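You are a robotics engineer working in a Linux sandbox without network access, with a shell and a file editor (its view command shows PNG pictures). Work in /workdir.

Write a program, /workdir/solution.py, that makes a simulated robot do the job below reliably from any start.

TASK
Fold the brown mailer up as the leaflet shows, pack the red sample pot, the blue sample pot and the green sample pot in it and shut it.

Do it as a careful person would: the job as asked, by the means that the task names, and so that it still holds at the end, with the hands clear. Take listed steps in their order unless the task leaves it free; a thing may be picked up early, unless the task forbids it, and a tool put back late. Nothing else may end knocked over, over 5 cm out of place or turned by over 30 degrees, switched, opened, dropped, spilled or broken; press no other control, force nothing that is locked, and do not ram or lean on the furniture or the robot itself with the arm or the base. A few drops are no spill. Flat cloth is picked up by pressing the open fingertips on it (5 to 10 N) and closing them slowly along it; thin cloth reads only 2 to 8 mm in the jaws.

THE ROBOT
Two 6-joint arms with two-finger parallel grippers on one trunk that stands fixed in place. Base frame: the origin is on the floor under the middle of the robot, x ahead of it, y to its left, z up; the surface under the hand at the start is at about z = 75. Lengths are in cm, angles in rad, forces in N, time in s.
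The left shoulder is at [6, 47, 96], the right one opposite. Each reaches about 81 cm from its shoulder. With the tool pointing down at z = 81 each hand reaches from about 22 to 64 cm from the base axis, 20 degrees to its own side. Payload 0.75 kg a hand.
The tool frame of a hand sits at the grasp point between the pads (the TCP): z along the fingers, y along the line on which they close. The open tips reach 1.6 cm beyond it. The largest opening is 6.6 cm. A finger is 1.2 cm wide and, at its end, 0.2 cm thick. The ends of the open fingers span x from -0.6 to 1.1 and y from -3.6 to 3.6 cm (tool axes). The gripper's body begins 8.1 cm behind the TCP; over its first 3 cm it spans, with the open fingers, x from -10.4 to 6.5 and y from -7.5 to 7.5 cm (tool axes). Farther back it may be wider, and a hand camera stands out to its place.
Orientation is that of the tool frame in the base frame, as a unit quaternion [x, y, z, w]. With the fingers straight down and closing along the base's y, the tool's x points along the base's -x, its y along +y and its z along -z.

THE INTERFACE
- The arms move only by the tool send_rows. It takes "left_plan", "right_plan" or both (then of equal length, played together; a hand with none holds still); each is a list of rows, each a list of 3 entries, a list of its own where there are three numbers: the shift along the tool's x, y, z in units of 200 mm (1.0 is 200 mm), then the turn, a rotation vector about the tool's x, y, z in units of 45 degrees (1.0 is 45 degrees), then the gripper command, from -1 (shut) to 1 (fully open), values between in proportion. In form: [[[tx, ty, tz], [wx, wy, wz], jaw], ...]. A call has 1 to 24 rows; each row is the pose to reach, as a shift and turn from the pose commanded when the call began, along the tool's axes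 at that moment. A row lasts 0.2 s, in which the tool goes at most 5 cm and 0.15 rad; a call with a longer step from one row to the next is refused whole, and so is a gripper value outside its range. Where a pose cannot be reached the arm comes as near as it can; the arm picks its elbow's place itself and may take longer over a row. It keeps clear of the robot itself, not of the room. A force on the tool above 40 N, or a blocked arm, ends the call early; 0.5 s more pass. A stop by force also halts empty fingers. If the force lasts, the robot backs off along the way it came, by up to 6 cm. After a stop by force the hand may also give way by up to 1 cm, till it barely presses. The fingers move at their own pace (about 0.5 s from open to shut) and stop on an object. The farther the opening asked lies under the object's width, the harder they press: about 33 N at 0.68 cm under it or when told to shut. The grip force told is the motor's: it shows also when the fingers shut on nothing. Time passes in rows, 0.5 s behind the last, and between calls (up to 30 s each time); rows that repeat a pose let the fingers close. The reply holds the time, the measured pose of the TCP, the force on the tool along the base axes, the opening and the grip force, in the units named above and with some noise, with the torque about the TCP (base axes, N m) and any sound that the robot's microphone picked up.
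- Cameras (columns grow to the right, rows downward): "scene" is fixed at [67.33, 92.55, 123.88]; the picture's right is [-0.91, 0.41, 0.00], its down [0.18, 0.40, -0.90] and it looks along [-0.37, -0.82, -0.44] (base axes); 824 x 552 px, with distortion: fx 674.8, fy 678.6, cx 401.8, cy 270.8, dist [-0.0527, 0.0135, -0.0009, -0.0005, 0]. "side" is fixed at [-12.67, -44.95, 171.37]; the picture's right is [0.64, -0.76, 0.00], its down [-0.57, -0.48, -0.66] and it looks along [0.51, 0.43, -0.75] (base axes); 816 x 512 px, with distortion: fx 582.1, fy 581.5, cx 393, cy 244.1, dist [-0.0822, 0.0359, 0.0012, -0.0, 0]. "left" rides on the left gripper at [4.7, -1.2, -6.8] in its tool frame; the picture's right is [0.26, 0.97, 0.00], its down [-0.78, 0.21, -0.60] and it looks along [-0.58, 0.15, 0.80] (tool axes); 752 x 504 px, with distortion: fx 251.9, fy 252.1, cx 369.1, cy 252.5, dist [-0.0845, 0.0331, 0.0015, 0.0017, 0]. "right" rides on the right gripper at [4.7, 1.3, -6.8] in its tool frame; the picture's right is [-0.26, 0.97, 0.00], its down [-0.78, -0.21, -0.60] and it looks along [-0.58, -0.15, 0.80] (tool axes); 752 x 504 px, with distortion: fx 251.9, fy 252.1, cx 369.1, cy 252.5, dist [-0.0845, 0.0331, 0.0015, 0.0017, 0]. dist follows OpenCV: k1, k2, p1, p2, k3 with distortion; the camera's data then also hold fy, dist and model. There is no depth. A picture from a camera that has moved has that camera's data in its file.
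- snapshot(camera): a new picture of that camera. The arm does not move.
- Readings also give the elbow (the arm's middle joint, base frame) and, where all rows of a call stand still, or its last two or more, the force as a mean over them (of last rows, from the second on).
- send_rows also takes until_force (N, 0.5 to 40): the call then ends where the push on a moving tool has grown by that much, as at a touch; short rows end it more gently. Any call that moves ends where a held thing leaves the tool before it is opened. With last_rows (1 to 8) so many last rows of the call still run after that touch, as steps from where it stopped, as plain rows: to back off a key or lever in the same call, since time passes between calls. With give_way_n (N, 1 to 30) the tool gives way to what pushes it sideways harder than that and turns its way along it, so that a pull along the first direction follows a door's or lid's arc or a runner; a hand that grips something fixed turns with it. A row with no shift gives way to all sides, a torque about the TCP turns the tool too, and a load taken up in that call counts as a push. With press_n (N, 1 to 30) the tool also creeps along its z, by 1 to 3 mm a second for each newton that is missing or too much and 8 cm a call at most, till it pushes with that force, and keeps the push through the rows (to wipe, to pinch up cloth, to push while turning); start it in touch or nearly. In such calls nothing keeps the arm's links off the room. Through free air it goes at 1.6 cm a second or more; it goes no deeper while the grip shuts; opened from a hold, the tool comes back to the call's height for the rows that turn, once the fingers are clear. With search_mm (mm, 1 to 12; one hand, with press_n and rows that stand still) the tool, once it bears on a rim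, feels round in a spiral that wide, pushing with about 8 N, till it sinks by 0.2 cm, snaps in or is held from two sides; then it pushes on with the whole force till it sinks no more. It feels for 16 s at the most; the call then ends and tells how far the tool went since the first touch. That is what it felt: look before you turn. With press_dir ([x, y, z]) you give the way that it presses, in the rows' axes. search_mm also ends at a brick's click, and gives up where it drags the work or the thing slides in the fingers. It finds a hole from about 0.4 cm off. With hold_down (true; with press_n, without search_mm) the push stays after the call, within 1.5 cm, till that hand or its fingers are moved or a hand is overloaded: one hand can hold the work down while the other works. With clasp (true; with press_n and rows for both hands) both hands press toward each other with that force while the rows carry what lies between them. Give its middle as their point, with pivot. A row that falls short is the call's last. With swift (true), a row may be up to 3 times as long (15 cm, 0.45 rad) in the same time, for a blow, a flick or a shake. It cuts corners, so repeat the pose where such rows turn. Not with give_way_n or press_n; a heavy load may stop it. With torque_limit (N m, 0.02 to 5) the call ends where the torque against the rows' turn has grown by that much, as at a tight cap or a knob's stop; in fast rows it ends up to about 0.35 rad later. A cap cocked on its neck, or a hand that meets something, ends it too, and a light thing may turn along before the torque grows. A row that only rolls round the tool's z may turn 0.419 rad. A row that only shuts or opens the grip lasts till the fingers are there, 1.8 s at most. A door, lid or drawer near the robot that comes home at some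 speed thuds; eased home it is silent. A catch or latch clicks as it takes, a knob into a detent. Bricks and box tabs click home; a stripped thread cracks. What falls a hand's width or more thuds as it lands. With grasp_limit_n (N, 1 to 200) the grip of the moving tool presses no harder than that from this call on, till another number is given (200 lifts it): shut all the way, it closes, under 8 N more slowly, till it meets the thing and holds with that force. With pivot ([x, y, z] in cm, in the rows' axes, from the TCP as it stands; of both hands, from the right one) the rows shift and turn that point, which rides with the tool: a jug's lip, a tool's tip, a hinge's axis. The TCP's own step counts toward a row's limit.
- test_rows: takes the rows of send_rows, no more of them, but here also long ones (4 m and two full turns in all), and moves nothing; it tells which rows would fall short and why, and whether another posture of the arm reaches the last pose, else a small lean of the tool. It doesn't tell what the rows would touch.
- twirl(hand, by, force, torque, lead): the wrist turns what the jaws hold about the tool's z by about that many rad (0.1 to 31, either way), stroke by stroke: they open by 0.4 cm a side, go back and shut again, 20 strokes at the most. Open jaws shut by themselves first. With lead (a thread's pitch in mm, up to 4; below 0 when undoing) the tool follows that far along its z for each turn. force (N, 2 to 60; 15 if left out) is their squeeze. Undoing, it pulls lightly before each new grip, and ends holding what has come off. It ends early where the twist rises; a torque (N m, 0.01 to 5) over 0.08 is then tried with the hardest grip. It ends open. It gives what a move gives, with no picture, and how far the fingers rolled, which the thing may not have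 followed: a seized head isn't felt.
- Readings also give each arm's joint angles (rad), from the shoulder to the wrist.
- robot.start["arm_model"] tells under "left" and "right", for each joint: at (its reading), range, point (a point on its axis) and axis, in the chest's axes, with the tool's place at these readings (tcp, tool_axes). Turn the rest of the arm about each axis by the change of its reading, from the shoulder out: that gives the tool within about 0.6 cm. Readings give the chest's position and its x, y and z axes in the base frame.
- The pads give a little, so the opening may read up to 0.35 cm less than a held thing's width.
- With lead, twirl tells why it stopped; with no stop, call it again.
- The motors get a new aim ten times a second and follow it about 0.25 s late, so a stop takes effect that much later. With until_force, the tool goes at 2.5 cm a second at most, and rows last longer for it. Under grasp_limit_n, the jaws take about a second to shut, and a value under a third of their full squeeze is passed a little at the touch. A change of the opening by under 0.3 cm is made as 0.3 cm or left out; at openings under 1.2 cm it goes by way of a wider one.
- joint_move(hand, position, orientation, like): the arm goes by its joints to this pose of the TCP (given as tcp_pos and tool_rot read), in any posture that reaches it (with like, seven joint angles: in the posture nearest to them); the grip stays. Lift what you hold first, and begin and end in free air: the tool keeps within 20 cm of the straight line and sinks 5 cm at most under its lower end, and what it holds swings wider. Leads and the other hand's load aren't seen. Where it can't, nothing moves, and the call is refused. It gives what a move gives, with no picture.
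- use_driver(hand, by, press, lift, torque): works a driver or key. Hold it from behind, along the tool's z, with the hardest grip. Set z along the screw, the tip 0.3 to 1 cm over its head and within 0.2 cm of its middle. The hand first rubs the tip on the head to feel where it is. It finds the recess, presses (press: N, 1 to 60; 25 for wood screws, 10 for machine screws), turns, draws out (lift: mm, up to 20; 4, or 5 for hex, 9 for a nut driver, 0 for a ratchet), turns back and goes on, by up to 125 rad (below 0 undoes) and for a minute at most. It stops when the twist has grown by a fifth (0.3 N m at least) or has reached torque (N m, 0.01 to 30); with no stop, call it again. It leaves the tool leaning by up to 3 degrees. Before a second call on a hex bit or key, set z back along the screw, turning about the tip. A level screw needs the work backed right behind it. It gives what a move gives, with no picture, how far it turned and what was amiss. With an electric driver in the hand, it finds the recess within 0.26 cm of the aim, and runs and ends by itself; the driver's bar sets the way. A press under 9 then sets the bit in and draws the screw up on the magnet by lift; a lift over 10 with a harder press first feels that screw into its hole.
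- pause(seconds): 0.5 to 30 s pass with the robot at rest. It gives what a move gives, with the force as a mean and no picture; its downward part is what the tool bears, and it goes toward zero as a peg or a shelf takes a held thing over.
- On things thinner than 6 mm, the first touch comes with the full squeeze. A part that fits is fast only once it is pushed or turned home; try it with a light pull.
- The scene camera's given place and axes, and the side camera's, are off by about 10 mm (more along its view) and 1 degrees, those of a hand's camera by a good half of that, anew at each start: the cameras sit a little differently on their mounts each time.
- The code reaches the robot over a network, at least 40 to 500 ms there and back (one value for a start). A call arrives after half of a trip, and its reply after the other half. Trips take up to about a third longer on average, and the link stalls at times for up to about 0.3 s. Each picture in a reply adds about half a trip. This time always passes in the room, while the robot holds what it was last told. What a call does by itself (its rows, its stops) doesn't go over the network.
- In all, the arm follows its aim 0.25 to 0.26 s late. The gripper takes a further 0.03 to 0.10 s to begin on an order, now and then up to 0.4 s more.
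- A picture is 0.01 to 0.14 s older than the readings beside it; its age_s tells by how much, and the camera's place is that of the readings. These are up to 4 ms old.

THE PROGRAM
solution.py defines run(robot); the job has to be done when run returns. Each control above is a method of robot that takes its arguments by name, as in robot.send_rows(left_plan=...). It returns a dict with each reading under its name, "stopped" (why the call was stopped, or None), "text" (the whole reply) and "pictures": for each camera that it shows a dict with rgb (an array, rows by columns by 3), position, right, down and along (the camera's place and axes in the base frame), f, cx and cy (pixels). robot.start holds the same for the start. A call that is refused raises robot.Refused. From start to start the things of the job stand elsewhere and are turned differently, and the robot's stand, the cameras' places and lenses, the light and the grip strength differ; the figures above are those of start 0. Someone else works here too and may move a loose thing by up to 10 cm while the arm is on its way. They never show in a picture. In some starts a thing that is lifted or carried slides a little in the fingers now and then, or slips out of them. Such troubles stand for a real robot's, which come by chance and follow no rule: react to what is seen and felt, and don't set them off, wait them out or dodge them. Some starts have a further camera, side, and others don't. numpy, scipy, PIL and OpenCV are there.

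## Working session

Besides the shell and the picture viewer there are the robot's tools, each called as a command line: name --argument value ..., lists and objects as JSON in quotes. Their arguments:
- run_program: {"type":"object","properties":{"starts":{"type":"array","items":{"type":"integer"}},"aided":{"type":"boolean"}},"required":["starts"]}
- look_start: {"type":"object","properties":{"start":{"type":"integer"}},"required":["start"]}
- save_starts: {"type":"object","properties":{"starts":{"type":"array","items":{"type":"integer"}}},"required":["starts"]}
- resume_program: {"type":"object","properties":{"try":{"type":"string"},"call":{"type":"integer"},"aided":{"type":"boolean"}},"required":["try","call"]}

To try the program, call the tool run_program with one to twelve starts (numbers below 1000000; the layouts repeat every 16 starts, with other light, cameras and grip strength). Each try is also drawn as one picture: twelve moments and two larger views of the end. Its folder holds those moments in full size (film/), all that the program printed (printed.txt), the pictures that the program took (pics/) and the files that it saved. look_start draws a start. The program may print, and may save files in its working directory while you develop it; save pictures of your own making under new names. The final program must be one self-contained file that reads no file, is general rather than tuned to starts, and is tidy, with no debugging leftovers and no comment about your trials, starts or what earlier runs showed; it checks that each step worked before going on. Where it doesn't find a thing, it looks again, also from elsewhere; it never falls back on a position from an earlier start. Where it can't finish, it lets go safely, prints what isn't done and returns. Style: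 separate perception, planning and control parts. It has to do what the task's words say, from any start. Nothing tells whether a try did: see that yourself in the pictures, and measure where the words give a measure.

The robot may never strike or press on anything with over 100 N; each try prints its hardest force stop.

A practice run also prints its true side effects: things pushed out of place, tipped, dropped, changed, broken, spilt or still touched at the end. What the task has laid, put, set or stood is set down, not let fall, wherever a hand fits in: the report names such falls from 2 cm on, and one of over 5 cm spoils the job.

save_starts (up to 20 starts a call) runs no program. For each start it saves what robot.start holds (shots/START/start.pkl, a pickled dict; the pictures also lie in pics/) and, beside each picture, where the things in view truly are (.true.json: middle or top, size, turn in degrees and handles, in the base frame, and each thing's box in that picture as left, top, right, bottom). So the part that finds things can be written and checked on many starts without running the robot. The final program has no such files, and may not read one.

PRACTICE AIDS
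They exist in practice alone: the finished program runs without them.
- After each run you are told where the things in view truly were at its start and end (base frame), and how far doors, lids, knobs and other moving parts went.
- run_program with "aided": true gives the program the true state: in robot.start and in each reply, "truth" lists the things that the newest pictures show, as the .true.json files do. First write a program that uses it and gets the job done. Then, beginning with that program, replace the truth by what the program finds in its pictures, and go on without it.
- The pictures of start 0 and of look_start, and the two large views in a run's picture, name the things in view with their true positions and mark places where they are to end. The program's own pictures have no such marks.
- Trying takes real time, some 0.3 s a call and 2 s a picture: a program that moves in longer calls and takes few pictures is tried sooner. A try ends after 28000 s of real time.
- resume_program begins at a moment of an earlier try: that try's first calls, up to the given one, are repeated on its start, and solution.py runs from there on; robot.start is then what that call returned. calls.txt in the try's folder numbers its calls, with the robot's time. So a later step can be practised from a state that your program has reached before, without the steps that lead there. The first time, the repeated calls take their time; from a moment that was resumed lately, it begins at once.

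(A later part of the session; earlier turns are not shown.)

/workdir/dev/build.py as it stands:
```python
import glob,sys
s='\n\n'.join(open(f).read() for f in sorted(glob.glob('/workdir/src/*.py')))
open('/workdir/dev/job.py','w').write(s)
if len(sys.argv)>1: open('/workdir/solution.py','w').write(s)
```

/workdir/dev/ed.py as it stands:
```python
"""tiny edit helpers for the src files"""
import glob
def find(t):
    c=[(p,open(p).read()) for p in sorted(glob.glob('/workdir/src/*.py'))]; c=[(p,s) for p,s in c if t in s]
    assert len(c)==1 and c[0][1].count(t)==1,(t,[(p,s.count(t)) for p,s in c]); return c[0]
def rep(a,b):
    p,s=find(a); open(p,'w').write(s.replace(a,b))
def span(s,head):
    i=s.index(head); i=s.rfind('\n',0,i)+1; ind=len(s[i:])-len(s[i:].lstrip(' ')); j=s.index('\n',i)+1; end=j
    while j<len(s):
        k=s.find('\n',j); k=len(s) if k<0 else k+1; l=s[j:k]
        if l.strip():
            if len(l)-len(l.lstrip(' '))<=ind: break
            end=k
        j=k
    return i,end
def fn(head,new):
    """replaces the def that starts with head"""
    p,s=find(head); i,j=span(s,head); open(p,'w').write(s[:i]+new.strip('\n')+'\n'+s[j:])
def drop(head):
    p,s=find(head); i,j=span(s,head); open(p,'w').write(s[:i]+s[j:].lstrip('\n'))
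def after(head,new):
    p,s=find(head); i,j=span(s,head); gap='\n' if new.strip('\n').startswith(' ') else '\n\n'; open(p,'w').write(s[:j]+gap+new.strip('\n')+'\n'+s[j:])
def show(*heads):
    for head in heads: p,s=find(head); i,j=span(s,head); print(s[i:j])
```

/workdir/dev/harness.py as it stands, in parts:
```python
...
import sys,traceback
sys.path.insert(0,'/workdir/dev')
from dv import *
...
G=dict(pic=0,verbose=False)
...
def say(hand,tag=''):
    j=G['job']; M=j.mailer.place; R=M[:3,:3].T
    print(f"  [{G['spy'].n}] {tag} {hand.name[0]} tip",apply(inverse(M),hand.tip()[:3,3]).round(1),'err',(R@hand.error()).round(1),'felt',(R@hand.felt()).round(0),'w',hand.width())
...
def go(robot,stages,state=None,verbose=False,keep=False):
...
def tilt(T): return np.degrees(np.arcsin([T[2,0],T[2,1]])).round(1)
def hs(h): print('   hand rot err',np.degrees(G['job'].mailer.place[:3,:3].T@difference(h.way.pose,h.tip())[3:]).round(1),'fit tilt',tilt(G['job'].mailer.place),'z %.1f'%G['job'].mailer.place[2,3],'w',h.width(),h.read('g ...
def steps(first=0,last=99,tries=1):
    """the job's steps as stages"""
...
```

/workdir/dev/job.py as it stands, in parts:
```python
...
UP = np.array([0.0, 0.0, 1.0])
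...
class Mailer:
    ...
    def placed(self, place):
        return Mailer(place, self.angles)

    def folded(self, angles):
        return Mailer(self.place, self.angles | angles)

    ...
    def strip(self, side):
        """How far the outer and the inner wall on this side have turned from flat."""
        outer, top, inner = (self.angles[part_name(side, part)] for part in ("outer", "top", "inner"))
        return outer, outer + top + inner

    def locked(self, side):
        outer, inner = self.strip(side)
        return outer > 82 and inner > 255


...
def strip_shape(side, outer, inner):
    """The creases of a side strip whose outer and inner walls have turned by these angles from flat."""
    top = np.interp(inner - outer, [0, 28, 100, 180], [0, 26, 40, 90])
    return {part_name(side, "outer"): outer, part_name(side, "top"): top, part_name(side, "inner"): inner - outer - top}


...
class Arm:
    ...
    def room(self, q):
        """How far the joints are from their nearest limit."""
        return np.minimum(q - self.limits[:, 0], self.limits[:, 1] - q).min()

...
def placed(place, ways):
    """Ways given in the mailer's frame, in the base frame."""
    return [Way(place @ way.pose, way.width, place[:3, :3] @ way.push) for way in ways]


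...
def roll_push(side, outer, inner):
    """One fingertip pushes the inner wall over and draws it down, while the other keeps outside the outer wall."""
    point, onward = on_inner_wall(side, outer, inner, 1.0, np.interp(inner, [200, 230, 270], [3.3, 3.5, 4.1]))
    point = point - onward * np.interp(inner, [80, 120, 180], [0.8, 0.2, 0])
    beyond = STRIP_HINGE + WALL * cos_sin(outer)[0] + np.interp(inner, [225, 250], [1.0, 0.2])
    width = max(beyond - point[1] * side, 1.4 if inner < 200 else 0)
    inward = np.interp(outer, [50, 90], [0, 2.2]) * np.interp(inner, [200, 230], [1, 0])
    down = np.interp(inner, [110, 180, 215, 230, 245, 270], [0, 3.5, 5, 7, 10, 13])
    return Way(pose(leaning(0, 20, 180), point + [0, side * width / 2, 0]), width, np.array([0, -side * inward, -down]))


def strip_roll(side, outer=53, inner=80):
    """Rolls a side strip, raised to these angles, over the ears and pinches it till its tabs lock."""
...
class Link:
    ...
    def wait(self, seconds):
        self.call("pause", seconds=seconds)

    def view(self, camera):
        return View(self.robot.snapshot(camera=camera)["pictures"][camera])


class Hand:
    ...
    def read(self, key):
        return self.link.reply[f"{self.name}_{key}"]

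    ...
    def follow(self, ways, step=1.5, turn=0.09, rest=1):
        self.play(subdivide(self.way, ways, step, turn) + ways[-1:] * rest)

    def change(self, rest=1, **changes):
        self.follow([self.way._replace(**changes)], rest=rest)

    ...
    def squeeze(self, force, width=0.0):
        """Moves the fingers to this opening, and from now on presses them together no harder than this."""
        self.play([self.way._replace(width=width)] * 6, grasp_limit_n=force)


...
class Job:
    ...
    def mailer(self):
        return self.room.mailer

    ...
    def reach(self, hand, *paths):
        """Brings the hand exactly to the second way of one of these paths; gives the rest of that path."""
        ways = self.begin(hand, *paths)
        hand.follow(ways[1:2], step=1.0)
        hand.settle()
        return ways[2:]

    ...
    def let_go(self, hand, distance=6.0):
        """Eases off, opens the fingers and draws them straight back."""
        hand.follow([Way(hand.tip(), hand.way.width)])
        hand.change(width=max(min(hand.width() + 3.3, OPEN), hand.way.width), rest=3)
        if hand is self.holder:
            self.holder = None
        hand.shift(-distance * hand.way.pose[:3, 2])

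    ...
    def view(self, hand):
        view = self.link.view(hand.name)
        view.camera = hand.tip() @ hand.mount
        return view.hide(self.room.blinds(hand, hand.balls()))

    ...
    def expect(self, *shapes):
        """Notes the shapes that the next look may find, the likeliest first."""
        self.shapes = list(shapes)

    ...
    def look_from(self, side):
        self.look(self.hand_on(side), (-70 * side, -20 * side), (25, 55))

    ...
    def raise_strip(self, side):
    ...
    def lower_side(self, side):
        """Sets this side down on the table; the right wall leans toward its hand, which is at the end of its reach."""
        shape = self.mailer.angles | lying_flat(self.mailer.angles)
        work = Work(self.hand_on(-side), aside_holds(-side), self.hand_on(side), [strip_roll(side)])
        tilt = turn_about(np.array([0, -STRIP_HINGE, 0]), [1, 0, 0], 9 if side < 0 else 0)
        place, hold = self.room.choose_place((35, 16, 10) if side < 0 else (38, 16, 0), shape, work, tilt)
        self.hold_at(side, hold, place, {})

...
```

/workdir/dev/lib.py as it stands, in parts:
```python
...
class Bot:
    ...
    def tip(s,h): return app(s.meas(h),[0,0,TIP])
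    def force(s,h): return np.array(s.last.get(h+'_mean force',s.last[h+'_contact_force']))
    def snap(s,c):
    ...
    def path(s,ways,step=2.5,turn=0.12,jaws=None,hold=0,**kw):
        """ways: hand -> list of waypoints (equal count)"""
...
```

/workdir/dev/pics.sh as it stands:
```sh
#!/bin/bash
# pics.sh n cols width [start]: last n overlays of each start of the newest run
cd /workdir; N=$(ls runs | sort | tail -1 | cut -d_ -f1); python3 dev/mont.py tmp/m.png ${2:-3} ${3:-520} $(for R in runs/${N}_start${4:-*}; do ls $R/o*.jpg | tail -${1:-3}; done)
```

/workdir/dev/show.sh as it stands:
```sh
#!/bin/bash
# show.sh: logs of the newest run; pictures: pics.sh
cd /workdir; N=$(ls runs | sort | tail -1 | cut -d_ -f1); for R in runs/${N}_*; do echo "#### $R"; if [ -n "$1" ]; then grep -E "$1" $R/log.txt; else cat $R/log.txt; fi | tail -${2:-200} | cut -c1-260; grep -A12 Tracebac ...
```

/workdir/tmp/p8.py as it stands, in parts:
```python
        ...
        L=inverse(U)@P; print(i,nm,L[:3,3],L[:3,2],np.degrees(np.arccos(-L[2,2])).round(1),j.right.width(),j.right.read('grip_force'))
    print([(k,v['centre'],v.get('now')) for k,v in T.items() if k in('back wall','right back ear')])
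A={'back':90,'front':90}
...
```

resume_program --try "046_start3" --call 195 --aided true

```text
start 3: the program ran to its end; ended at 635 s after 126 calls; force stops 0; side effects: mailer front is still touched; picture: runs/054_start3/film.png
truly, at the start (base frame, cm): brown mailer middle [41.7, 22.1, 75.1], turned -90.0 degrees; red sample pot middle [27.2, -13.0, 77.2], turned -84.0 degrees; brown mailer inside top [42.1, 22.1, 75.3], turned -90.0 degrees; blue sample pot middle [34.6, -12.2, 77.2], turned -84.0 degrees; green sample pot middle [42.1, -11.4, 77.2], turned -84.0 degrees; sample board middle [34.6, -12.2, 75.2], turned -84.0 degrees; brown mailer front wall middle [32.7, 22.1, 75.1], turned to 0.0 degrees (shut 90.0, open 0.0); brown mailer left front ear middle [32.7, 33.7, 75.1], turned to -0.0 degrees (shut 90.0, open 0.0); brown mailer right inner wall middle [41.7, 2.7, 75.1], turned to 0.0 degrees (shut 90.0, open 0.0); brown mailer right front ear middle [32.8, 10.4, 75.1], turned to -0.0 degrees (shut 90.0, open 0.0); brown mailer left outer wall middle [41.6, 34.6, 75.1], turned to -0.0 degrees (shut 90.0, open 0.0); brown mailer right outer wall middle [41.7, 9.6, 75.1], turned to -0.0 degrees (shut 90.0, open 0.0); brown mailer right wall top middle [41.7, 6.1, 75.1], turned to 0.0 degrees (shut 90.0, open 0.0); brown mailer back wall middle [50.7, 22.1, 75.1], turned to -0.0 degrees (shut 90.0, open 0.0); brown mailer left wall top middle [41.6, 38.1, 75.1], turned to 0.0 degrees (shut 90.0, open 0.0); old toothbrush middle [48.0, -31.0, 75.8], turned -86.0 degrees
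truly, at the end (base frame, cm): brown mailer middle [34.5, 13.8, 76.5], turned -92.0 degrees; red sample pot middle [27.2, -13.0, 77.2], turned -84.0 degrees; brown mailer inside top [34.9, 13.8, 76.6], turned -92.0 degrees; blue sample pot middle [34.6, -12.2, 77.2], turned -84.0 degrees; green sample pot middle [42.1, -11.4, 77.2], turned -84.0 degrees; brown mailer front wall middle [28.6, 13.7, 79.6], turned to 89.9 degrees (shut 90.0, open 0.0); brown mailer left front ear middle [29.2, 25.3, 80.4], turned to 5.4 degrees (shut 90.0, open 0.0); brown mailer left outer wall middle [34.9, 26.3, 77.5], turned to 0.4 degrees (shut 90.0, open 0.0); brown mailer back wall middle [40.5, 13.4, 79.6], turned to 88.0 degrees (shut 90.0, open 0.0); brown mailer right front ear middle [31.0, 4.7, 78.8], turned to 89.5 degrees (shut 90.0, open 0.0); brown mailer left wall top middle [35.0, 29.7, 77.8], turned to 1.1 degrees (shut 90.0, open 0.0); brown mailer left back ear middle [40.6, 25.0, 80.4], turned to 5.2 degrees (shut 90.0, open 0.0); brown mailer right inner wall middle [34.3, 4.9, 79.1], turned to 99.3 degrees (shut 90.0, open 0.0); brown mailer right wall top middle [34.2, 4.3, 82.1], turned to 79.9 degrees (shut 90.0, open 0.0); brown mailer right outer wall middle [34.2, 4.2, 78.9], turned to 89.6 degrees (shut 90.0, open 0.0); brown mailer lid middle [40.8, 12.7, 88.5], turned to 0.1 degrees (shut 90.0, open 0.0)
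truly, parts that move: brown mailer front wall turns from 90 (shut) to 0 (open) degrees: 0 at the start, 0 to 91.4 on the way, 89.9 at the end; brown mailer left front ear turns from 90 (shut) to 0 (open) degrees: -0 at the start, -0 to 6 on the way, 5.4 at the end; brown mailer right inner wall turns from 90 (shut) to 0 (open) degrees: 0 at the start, 0 to 101.8 on the way, 99.3 at the end; brown mailer right front ear turns from 90 (shut) to 0 (open) degrees: -0 at the start, -17 to 162.4 on the way, 89.5 at the end; brown mailer left outer wall turns from 90 (shut) to 0 (open) degrees: -0 at the start, -0 to 3 on the way, 0.4 at the end; brown mailer right outer wall turns from 90 (shut) to 0 (open) degrees: -0 at the start, -0.2 to 90.7 on the way, 89.6 at the end; brown mailer right wall top turns from 90 (shut) to 0 (open) degrees: 0 at the start, -0.1 to 86.2 on the way, 79.9 at the end; brown mailer back wall turns from 90 (shut) to 0 (open) degrees: -0 at the start, -0 to 93.5 on the way, 88 at the end
```

```bash
cd /workdir; dev/show.sh | sed 's/lbe=[-0-9]* lfe=[-0-9]* //g'
```

```text
#### runs/054_start3
  place [35.  14.4  0. ]
  [200] grip l tip [-5.7  0.7  3.5] err [-0.2  0.1  0. ] felt [-1.  1.  1.] w 0.19
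  [206] look#1 m=1.00 e=220 [34.8 14.3 -0.8] tilt [ -0.7 -12.8] front=91 back=72 lt=12 rbe=-4 rfe=-17 | TRUE [34.9, 14.2] -1.0 tilt13 front=88 back=72 lo=3 lt=5 li=5 rbe=-17 rfe=-17
  [214] send_rows stopped in row 4 (right hand): the held thing left the tool; the commanded pose is now the measured one []
  [216] pinched F=0.9 r tip [ 5.3 -6.7  3.2] err [-0.3 -0.  -0.5] felt [ 1.  2. -1.] w 1.08
  [224] look#2 m=1.00 e=253 [34.7 14.4 -1.1] tilt [ -0.8 -12. ] front=91 back=83 lt=12 rbe=95 rfe=-17 | TRUE [34.6, 14.3] -1.0 tilt12 front=89 back=83 lo=2 lt=5 li=5 rbe=97 rfe=-17
== step4 done: call 225 t=462 cpu=2
  [234] pinched F=1.6 r tip [-5.3 -6.5  2.5] err [ 0.2 -0.2  0.2] felt [ 1.  3. -1.] w 1.1
  [242] look#3 m=0.99 e=258 [34.6 14.5 -0.7] tilt [ -2.3 -10.6] front=102 back=83 lt=12 rbe=95 rfe=92 | TRUE [34.7, 14.5] 0.0 tilt11 front=88 back=83 lo=3 lt=4 li=5 rbe=97 rfe=96
== step5 done: call 243 t=503 cpu=1
  [257] look#4 m=1.00 e=294 [34.6 14.4 -0.8] tilt [-3.  -9.7] front=102 back=84 lt=12 rbe=95 rfe=92 ro=53 rt=19 ri=16 | TRUE [34.6, 14.5] 0.0 tilt10 front=87 back=83 lo=3 lt=4 li=5 rbe=97 rfe=96 ro=52 rt=33 ri=2
== j.raise_strip(-1) done: call 258 t=542 cpu=1
  place [34.64 14.29 -0.83]
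  [268] grip l tip [-5.8  3.   3.4] err [-0.1 -0.   0.1] felt [-1.  2.  5.] w 0.19
  [273] look#5 m=1.00 e=204 [34.5 14.  -1. ] tilt [0.8 8.2] front=102 back=83 rbe=95 rfe=92 ro=53 rt=19 ri=16 | TRUE [34.6, 14.1] -1.0 tilt8 front=89 back=82 rbe=96 rfe=96 ro=51 rt=33
== j.lower_side(-1) done: call 274 t=567 cpu=0
  [284] st2 F=0.1 [-3.1, -9.1, 0.8] r tip [ 0.3 -9.8  9.7] err [ 0.7 -0.4  0.2] felt [0. 1. 0.] w 2.83
   TRUE [34.5, 14.1] -1.0 tilt8 front=90 back=81 rbe=96 rfe=96 ro=80 rt=43 ri=4
  [286] st3 F=0.1 [-3.8, -11.9, 0.2] r tip [ 0.1 -8.   8.9] err [ 0.9 -0.4  0.4] felt [0. 1. 0.] w 3.79
   TRUE [34.5, 14.1] -1.0 tilt8 front=90 back=81 rbe=96 rfe=96 ro=90 rt=51 ri=6
  [288] st4 F=0.1 [-3.6, -10.5, 3.0] r tip [ 0.  -7.6  8. ] err [ 1.  -0.5  0.4] felt [-1. -0.  1.] w 4.37
   TRUE [34.5, 14.1] -1.0 tilt8 front=90 back=81 rbe=96 rfe=96 ro=90 rt=63 ri=8
  [290] st5 F=0.2 [-2.5, -10.6, 3.0] r tip [-0.1 -7.4  6.8] err [ 1.1 -0.5  0.4] felt [ 0.  1. -0.] w 4.66
   TRUE [34.5, 14.1] -1.0 tilt8 front=90 back=82 rbe=97 rfe=96 ro=90 rt=77 ri=13
  [292] st6 F=0.1 [-0.3, -5.2, 5.0] r tip [-0.2 -7.2  5.7] err [ 1.2 -0.7  0.3] felt [-0.  0. -1.] w 4.66
   TRUE [34.5, 14.1] -1.0 tilt8 front=90 back=82 rbe=97 rfe=96 ro=91 rt=79 ri=28
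  [294] st7 F=0.6 [-1.9, -3.8, 3.5] r tip [-0.3 -7.9  4.2] err [ 1.3 -0.2  0.8] felt [ 0.  0. -0.] w 4.39
   TRUE [34.5, 14.1] -1.0 tilt8 front=90 back=82 rbe=93 rfe=96 ro=90 rt=80 ri=54
  [296] st8 F=0.6 [0.1, 3.9, 4.3] r tip [-0.2 -8.5  3. ] err [1.2 0.3 1.2] felt [-1. -1.  1.] w 3.89
   TRUE [34.5, 14.1] -1.0 tilt8 front=90 back=83 rbe=89 rfe=93 ro=88 rt=82 ri=70
  [298] held F=0.3 [-2.3, -3.6, 2.9] r tip [-0.2 -8.7  2.7] err [1.2 0.5 1.5] felt [-1. -1.  1.] w 3.89
   TRUE [34.5, 14.0] -1.0 tilt7 front=90 back=84 rbe=89 rfe=92 ro=89 rt=86 ri=71
  [300] st9 F=1.3 [1.3, 3.0, 5.0] r tip [-0.6 -8.7  1.7] err [1.6 0.4 1.6] felt [-1. -1.  1.] w 2.83
   TRUE [34.4, 13.9] -2.0 tilt7 front=90 back=84 rbe=89 rfe=90 ro=89 rt=86 ri=79
  [302] st10 F=9.8 [-0.6, 0.1, 14.3] r tip [-0.8 -8.6  1.6] err [1.8 0.  1. ] felt [ 1.  1. -3.] w 1.9
   TRUE [34.3, 13.9] -2.0 tilt7 front=90 back=84 rbe=89 rfe=90 ro=89 rt=80 ri=89
  [304] send_rows stopped in row 3 (right hand): the held thing left the tool; the commanded pose is now the measured one []
  [305] st11 F=2.2 [3.8, 9.2, 1.7] r tip [-0.9 -9.1  1.1] err [1.9 0.2 1.3] felt [-0. -1. -1.] w 1.08
   TRUE [34.3, 13.9] -2.0 tilt7 front=90 back=84 rbe=90 rfe=90 ro=90 rt=79 ri=101
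  [307] sq8 F=10.8 [-1.0, -0.6, 1.5] r tip [-1.  -9.2  1. ] err [2.  0.2 1.3] felt [-0. -0.  0.] w 0.89
   TRUE [34.3, 13.8] -3.0 tilt7 front=90 back=84 rbe=90 rfe=90 ro=90 rt=80 ri=101
  [309] send_rows None ['heard: click, click']
  [309] p20 F=11.3 [2.4, 10.8, 12.2] r tip [-1.4 -9.3  1. ] err [2.4 0.3 1.3] felt [ 0. -2. -6.] w 0.89
   TRUE [34.1, 13.7] -3.0 tilt7 front=90 back=87 rbe=90 rfe=90 ro=90 rt=80 ri=100
  [311] full F=11.0 [1.9, 9.5, 11.2] r tip [-1.2 -9.3  1.1] err [2.2 0.3 1.3] felt [ 0. -2. -5.] w 0.89
   TRUE [34.1, 13.6] -4.0 tilt7 front=90 back=88 rbe=90 rfe=90 ro=90 rt=80 ri=100
  [320] look#20 m=1.00 e=195 [34.6 13.7 -1.9] tilt [1.9 3.8] front=102 back=86 rbe=95 rfe=92 ro=89 rt=90 ri=90 | TRUE [34.5, 13.8] -2.0 tilt4 front=90 back=88 rbe=90 rfe=90 ro=90 rt=80 ri=99
== roll2 done: call 321 t=635 cpu=2
```

```bash
cd /workdir
cat > tmp/e1.py <<'E'
import sys; sys.path.insert(0,'dev')
from ed import *
rep('[200, 230, 270], [3.3, 3.5, 4.1]','[200, 230, 270], [3.0, 3.1, 3.7]')
rep('[0, 3.5, 5, 7, 10, 13]','[0, 2.5, 3, 4, 5, 6]')
rep('[50, 90], [0, 2.2]','[50, 90], [0, 1.6]')
E
python3 tmp/e1.py; python3 dev/build.py
cat > solution.py <<'E'
import sys; sys.path.insert(0,'/workdir/dev')
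from harness import *
def log(h,tag):
    say(h,tag+' F=%.1f %s'%(h.read('grip_force'),h.read('contact_force'))); j=G['job']; j.view(h); T=G['spy'].truth
    print('       ',[T[k]['now'] for k in ('back wall','right back ear','right outer wall','right wall top','right inner wall')])
def roll2(j):
    h=j.right; side=-1
    ways=j.reach(h,placed(j.mailer.place,strip_roll(side,*j.mailer.strip(side))))
    j.expect(*(strip_shape(side, *angles) for angles in ((90, 270), (52, 152), (53, 80))))
    for i,w in enumerate(ways):
        h.follow([w],step=0.4)
        if i>5: log(h,f'st{i}')
        if i==len(ways)-4: j.link.wait(6); log(h,'held')
    h.squeeze(8); log(h,'sq8'); j.link.wait(2); log(h,'wait')
    for f in (10,15,20):
        h.change(push=-f*UP,rest=3); log(h,f'p{f}')
    h.squeeze(200); log(h,'full')
    h.change(push=np.zeros(3))
    j.let_go(h); j.look_from(side)
    assert j.mailer.locked(side); j.room.mailer = j.mailer.folded(strip_shape(side, 90, 270))
def run(robot):
    go(robot,[roll2]+steps(7,8,2)+['j.raise_strip(1)','j.lower_side(1)'],state='/workdir/runs/054_start3/s274.pkl',keep=True)
E
```

```text
(no output)
```

resume_program --try "054_start3" --call 274 --aided true

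```text
start 3: the program ran to its end; ended at 887 s after 187 calls; force stops 0; side effects: mailer front is still touched; picture: runs/055_start3/film.png
truly, at the start (base frame, cm): brown mailer middle [41.7, 22.1, 75.1], turned -90.0 degrees; red sample pot middle [27.2, -13.0, 77.2], turned -84.0 degrees; brown mailer inside top [42.1, 22.1, 75.3], turned -90.0 degrees; blue sample pot middle [34.6, -12.2, 77.2], turned -84.0 degrees; green sample pot middle [42.1, -11.4, 77.2], turned -84.0 degrees; sample board middle [34.6, -12.2, 75.2], turned -84.0 degrees; brown mailer front wall middle [32.7, 22.1, 75.1], turned to 0.0 degrees (shut 90.0, open 0.0); brown mailer left front ear middle [32.7, 33.7, 75.1], turned to -0.0 degrees (shut 90.0, open 0.0); brown mailer right inner wall middle [41.7, 2.7, 75.1], turned to 0.0 degrees (shut 90.0, open 0.0); brown mailer right front ear middle [32.8, 10.4, 75.1], turned to -0.0 degrees (shut 90.0, open 0.0); brown mailer left outer wall middle [41.6, 34.6, 75.1], turned to -0.0 degrees (shut 90.0, open 0.0); brown mailer right outer wall middle [41.7, 9.6, 75.1], turned to -0.0 degrees (shut 90.0, open 0.0); brown mailer right wall top middle [41.7, 6.1, 75.1], turned to 0.0 degrees (shut 90.0, open 0.0); brown mailer back wall middle [50.7, 22.1, 75.1], turned to -0.0 degrees (shut 90.0, open 0.0); brown mailer left wall top middle [41.6, 38.1, 75.1], turned to 0.0 degrees (shut 90.0, open 0.0); old toothbrush middle [48.0, -31.0, 75.8], turned -86.0 degrees
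truly, at the end (base frame, cm): brown mailer middle [34.5, 13.5, 75.2], turned -90.0 degrees; red sample pot middle [27.2, -13.0, 77.2], turned -84.0 degrees; brown mailer inside top [34.9, 13.5, 75.3], turned -90.0 degrees; blue sample pot middle [34.6, -12.2, 77.2], turned -84.0 degrees; green sample pot middle [42.1, -11.4, 77.2], turned -84.0 degrees; brown mailer front wall middle [28.6, 13.5, 78.3], turned to 90.3 degrees (shut 90.0, open 0.0); brown mailer right front ear middle [31.2, 4.5, 78.2], turned to 89.5 degrees (shut 90.0, open 0.0); brown mailer right inner wall middle [34.5, 4.9, 78.5], turned to 102.6 degrees (shut 90.0, open 0.0); brown mailer right wall top middle [34.5, 4.5, 81.5], turned to 76.5 degrees (shut 90.0, open 0.0); brown mailer right outer wall middle [34.5, 4.2, 78.3], turned to 89.7 degrees (shut 90.0, open 0.0); brown mailer left front ear middle [31.2, 22.3, 78.2], turned to 93.6 degrees (shut 90.0, open 0.0); brown mailer right back ear middle [37.8, 4.5, 78.3], turned to 89.5 degrees (shut 90.0, open 0.0); brown mailer back wall middle [40.5, 13.5, 78.3], turned to 88.1 degrees (shut 90.0, open 0.0); brown mailer left back ear middle [37.9, 22.2, 78.3], turned to 96.7 degrees (shut 90.0, open 0.0); brown mailer lid middle [40.8, 13.5, 87.2], turned to -0.3 degrees (shut 90.0, open 0.0); brown mailer left outer wall middle [34.5, 24.9, 77.6], turned to 49.4 degrees (shut 90.0, open 0.0)
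truly, parts that move: brown mailer front wall turns from 90 (shut) to 0 (open) degrees: 0 at the start, 0 to 91.4 on the way, 90.3 at the end; brown mailer left front ear turns from 90 (shut) to 0 (open) degrees: -0 at the start, -0 to 160.3 on the way, 93.6 at the end; brown mailer right inner wall turns from 90 (shut) to 0 (open) degrees: 0 at the start, 0 to 109.8 on the way, 102.6 at the end; brown mailer right front ear turns from 90 (shut) to 0 (open) degrees: -0 at the start, -17 to 162.4 on the way, 89.5 at the end; brown mailer left outer wall turns from 90 (shut) to 0 (open) degrees: -0 at the start, -0.1 to 90.6 on the way, 49.4 at the end; brown mailer right outer wall turns from 90 (shut) to 0 (open) degrees: -0 at the start, -0.2 to 90.7 on the way, 89.7 at the end; brown mailer right wall top turns from 90 (shut) to 0 (open) degrees: 0 at the start, -0.1 to 85.5 on the way, 76.5 at the end; brown mailer back wall turns from 90 (shut) to 0 (open) degrees: -0 at the start, -0 to 93.5 on the way, 88.1 at the end
```

```bash
cd /workdir; dev/show.sh
```

```text
#### runs/055_start3
  [287] st6 F=0.1 [-1.6, -8.1, 5.0] r tip [ 0.1 -7.7  5.7] err [ 0.9 -0.4  0.3] felt [-0.  0.  1.] w 4.37
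        [82.0, 96.5, 90.6, 78.2, 31.2]
  [289] st7 F=0.3 [1.3, 3.1, 6.3] r tip [ 0.  -7.8  4.7] err [ 1.  -0.4  0.5] felt [-0. -1.  1.] w 4.08
        [82.3, 94.1, 90.2, 79.4, 48.6]
  [291] st8 F=0.5 [-2.0, -2.2, 3.2] r tip [ 0.1 -8.5  3.5] err [0.9 0.1 1. ] felt [-0. -1.  2.] w 3.55
        [83.0, 89.3, 88.5, 82.5, 68.6]
  [293] held F=0.5 [-1.9, -1.1, 3.0] r tip [ 0.1 -8.6  3.4] err [0.9 0.2 1.1] felt [-1. -1.  3.] w 3.55
        [83.5, 89.3, 88.6, 85.0, 68.6]
  [295] st9 F=0.8 [-0.4, -1.9, 3.9] r tip [-0.  -8.8  2.5] err [1.  0.4 1.1] felt [ 0. -0.  0.] w 2.62
        [83.7, 89.4, 89.0, 85.5, 80.4]
  [297] st10 F=10.4 [-0.2, 2.4, 11.6] r tip [-0.  -8.5  2.5] err [ 1.  -0.2  0.5] felt [-0. -1. -0.] w 1.85
        [83.7, 89.4, 89.0, 83.0, 84.2]
  [299] send_rows stopped in row 3 (right hand): the held thing left the tool; the commanded pose is now the measured one []
  [300] st11 F=1.8 [1.3, 4.8, 0.6] r tip [-0.1 -8.9  2. ] err [ 1.1 -0.1  0.7] felt [-1. -2.  2.] w 1.08
        [83.7, 89.6, 89.9, 69.3, 109.6]
  [302] sq8 F=10.5 [-0.4, 3.1, 0.1] r tip [-0.1 -9.   2.1] err [1.1 0.  0.7] felt [-0. -1.  1.] w 0.86
        [83.7, 89.6, 90.0, 70.3, 109.8]
  [304] wait F=10.6 [-0.1, 2.5, 0.1] r tip [-0.1 -9.   2.1] err [1.1 0.  0.7] felt [-0. -1.  1.] w 0.89
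        [83.7, 89.6, 90.0, 70.3, 109.8]
  [306] p10 F=10.7 [0.6, 5.5, 5.7] r tip [-0.3 -9.1  2. ] err [1.3 0.1 0.7] felt [-0. -1.  1.] w 0.89
        [83.7, 89.6, 89.9, 70.8, 109.3]
  [308] p15 F=10.4 [1.6, 3.5, 9.7] r tip [-0.4 -9.1  2. ] err [1.4 0.2 0.7] felt [-0. -1. -2.] w 0.89
        [83.7, 89.5, 89.8, 73.9, 106.3]
  [310] p20 F=11.6 [7.6, 11.0, 13.0] r tip [-0.6 -9.3  1.9] err [1.6 0.3 0.9] felt [-1. -2. -3.] w 0.89
        [83.7, 89.5, 89.8, 76.3, 103.9]
  [312] full F=11.4 [4.4, 10.0, 13.3] r tip [-0.7 -9.3  1.8] err [1.7 0.4 1. ] felt [-1. -2. -2.] w 0.89
        [83.7, 89.5, 89.7, 78.9, 101.4]
  [321] look#1 m=1.00 e=208 [34.7 13.9 -1. ] tilt [-0.9  4.7] front=102 back=82 lbe=8 lfe=7 rbe=95 rfe=92 ro=90 rt=90 ri=90 | TRUE [34.6, 13.9] -1.0 tilt6 front=87 back=83 lbe=5 lfe=5 rbe=90 rfe=90 ro=90 rt=78 ri=102
== roll2 done: call 322 t=634 cpu=2
  place [34.65 13.66 -1.  ]
  [339] grip r tip [-5.8  0.8  3.2] err [-0.1  0.   0.3] felt [-1. -3.  4.] w 0.19
  [346] look#2 m=1.00 e=228 [34.5 13.5 -0.6] tilt [-7.   3.4] front=102 back=83 lbe=8 lfe=7 rbe=95 rfe=92 ro=90 rt=90 ri=90 | TRUE [34.6, 13.5] -1.0 tilt8 front=83 back=83 lbe=5 lfe=5 rbe=90 rfe=90 ro=90 rt=78 ri=102
  [353] look#3 m=1.00 e=227 [34.4 13.4 -0.7] tilt [-0.3  9. ] front=102 back=84 lbe=8 lfe=7 rbe=95 rfe=92 ro=90 rt=90 ri=90 | TRUE [34.6, 13.4] -1.0 tilt9 front=90 back=83 lbe=5 lfe=5 rbe=90 rfe=90 ro=90 rt=77 ri=102
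  [364] pinched F=0.7 l tip [5.3 6.7 2.8] err [-0.3 -0.  -0.1] felt [-0.  0.  0.] w 1.08
  [372] look#4 m=0.99 e=203 [34.4 13.3 -0.6] tilt [-1.2  6.6] front=102 back=92 lbe=94 lfe=7 rbe=95 rfe=92 ro=90 rt=90 ri=90 | TRUE [34.5, 13.2] -1.0 tilt6 front=90 back=91 lbe=97 lfe=5 rbe=90 rfe=90 ro=90 rt=77 ri=102
  [379] look#5 m=0.99 e=232 [34.7 13.9  0.3] tilt [-5. 13.] front=102 back=91 lbe=94 lfe=7 rbe=95 rfe=92 ro=90 rt=90 ri=90 | TRUE [34.8, 13.9] -1.0 tilt14 front=84 back=91 lbe=97 lfe=5 rbe=90 rfe=90 ro=90 rt=77 ri=102
  [386] look#6 m=0.99 e=215 [34.2 13.5 -0.4] tilt [-0.5  9.7] front=102 back=91 lbe=94 lfe=7 rbe=95 rfe=92 ro=90 rt=90 ri=90 | TRUE [34.2, 13.4] -1.0 tilt9 front=90 back=91 lbe=97 lfe=5 rbe=90 rfe=90 ro=90 rt=77 ri=102
== step7 done: call 387 t=744 cpu=2
  [397] pinched F=1.3 l tip [-5.3  6.7  2.5] err [ 0.2 -0.   0.2] felt [ 0. -1. -1.] w 1.2
  [404] look#7 m=0.99 e=223 [34.1 13.3 -0.2] tilt [-2.3  7.2] front=84 back=93 lbe=94 lfe=92 rbe=95 rfe=92 ro=90 rt=90 ri=90 | TRUE [34.2, 13.2] -1.0 tilt7 front=90 back=91 lbe=97 lfe=94 rbe=90 rfe=90 ro=90 rt=77 ri=102
  [412] look#8 m=0.99 e=242 [34.7 13.8 -0.1] tilt [-2.6 11.9] front=84 back=90 lbe=94 lfe=92 rbe=95 rfe=92 ro=90 rt=90 ri=90 | TRUE [34.8, 13.7] -1.0 tilt12 front=86 back=90 lbe=97 lfe=94 rbe=90 rfe=90 ro=90 rt=77 ri=102
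== step8 done: call 413 t=797 cpu=1
  [428] look#9 m=0.99 e=263 [34.6 14.1  0.2] tilt [-2.4 11.7] front=84 back=91 lbe=94 lfe=92 lo=54 lt=29 li=5 rbe=95 rfe=92 ro=90 rt=90 ri=90 | TRUE [34.8, 13.7] -1.0 tilt12 front=87 back=90 lbe=97 lfe=94 lo=52 lt=32 li=2 rbe=90 rfe=90 ro=90 rt=77 ri=102
== j.raise_strip(1) done: call 429 t=837 cpu=1
  place [34.61 14.1   0.2 ]
  [444] grip r tip [-6.  -2.9  3.4] err [ 0.1 -0.1  0.1] felt [-1. -2.  4.] w 0.19
  [452] look#10 m=0.98 e=283 [34.7 12.7  0.1] tilt [-4.9  0.4] front=84 back=90 lbe=94 lfe=92 lo=54 lt=29 li=5 rbe=95 rfe=92 ro=90 rt=90 ri=90 | TRUE [34.8, 12.1] 0.0 tilt4 front=86 back=88 lbe=97 lfe=94 lo=50 lt=32 li=2 rbe=90 rfe=90 ro=90 rt=76 ri=103
  [460] look#11 m=0.98 e=258 [34.3 14.2  0.2] tilt [-2.2 -0. ] front=84 back=91 lbe=94 lfe=92 lo=54 lt=29 li=5 rbe=95 rfe=92 ro=90 rt=90 ri=90 | TRUE [34.5, 13.5] 0.0 tilt0 front=90 back=88 lbe=97 lfe=94 lo=49 lt=32 li=2 rbe=90 rfe=90 ro=90 rt=76 ri=103
== j.lower_side(1) done: call 461 t=886 cpu=1
```

```bash
cd /workdir && wc -l src/*.py && cat solution.py
```

```text
   140 src/a_base.py
   235 src/b_model.py
   356 src/c_see.py
   591 src/d_plan.py
   199 src/e_move.py
   609 src/f_job.py
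  2130 total
import sys; sys.path.insert(0,'/workdir/dev')
from harness import *
def log(h,tag):
    say(h,tag+' F=%.1f %s'%(h.read('grip_force'),h.read('contact_force'))); j=G['job']; j.view(h); T=G['spy'].truth
    print('       ',[T[k]['now'] for k in ('back wall','right back ear','right outer wall','right wall top','right inner wall')])
def roll2(j):
    h=j.right; side=-1
    ways=j.reach(h,placed(j.mailer.place,strip_roll(side,*j.mailer.strip(side))))
    j.expect(*(strip_shape(side, *angles) for angles in ((90, 270), (52, 152), (53, 80))))
    for i,w in enumerate(ways):
        h.follow([w],step=0.4)
        if i>5: log(h,f'st{i}')
        if i==len(ways)-4: j.link.wait(6); log(h,'held')
    h.squeeze(8); log(h,'sq8'); j.link.wait(2); log(h,'wait')
    for f in (10,15,20):
        h.change(push=-f*UP,rest=3); log(h,f'p{f}')
    h.squeeze(200); log(h,'full')
    h.change(push=np.zeros(3))
    j.let_go(h); j.look_from(side)
    assert j.mailer.locked(side); j.room.mailer = j.mailer.folded(strip_shape(side, 90, 270))
def run(robot):
    go(robot,[roll2]+steps(7,8,2)+['j.raise_strip(1)','j.lower_side(1)'],state='/workdir/runs/054_start3/s274.pkl',keep=True)
```

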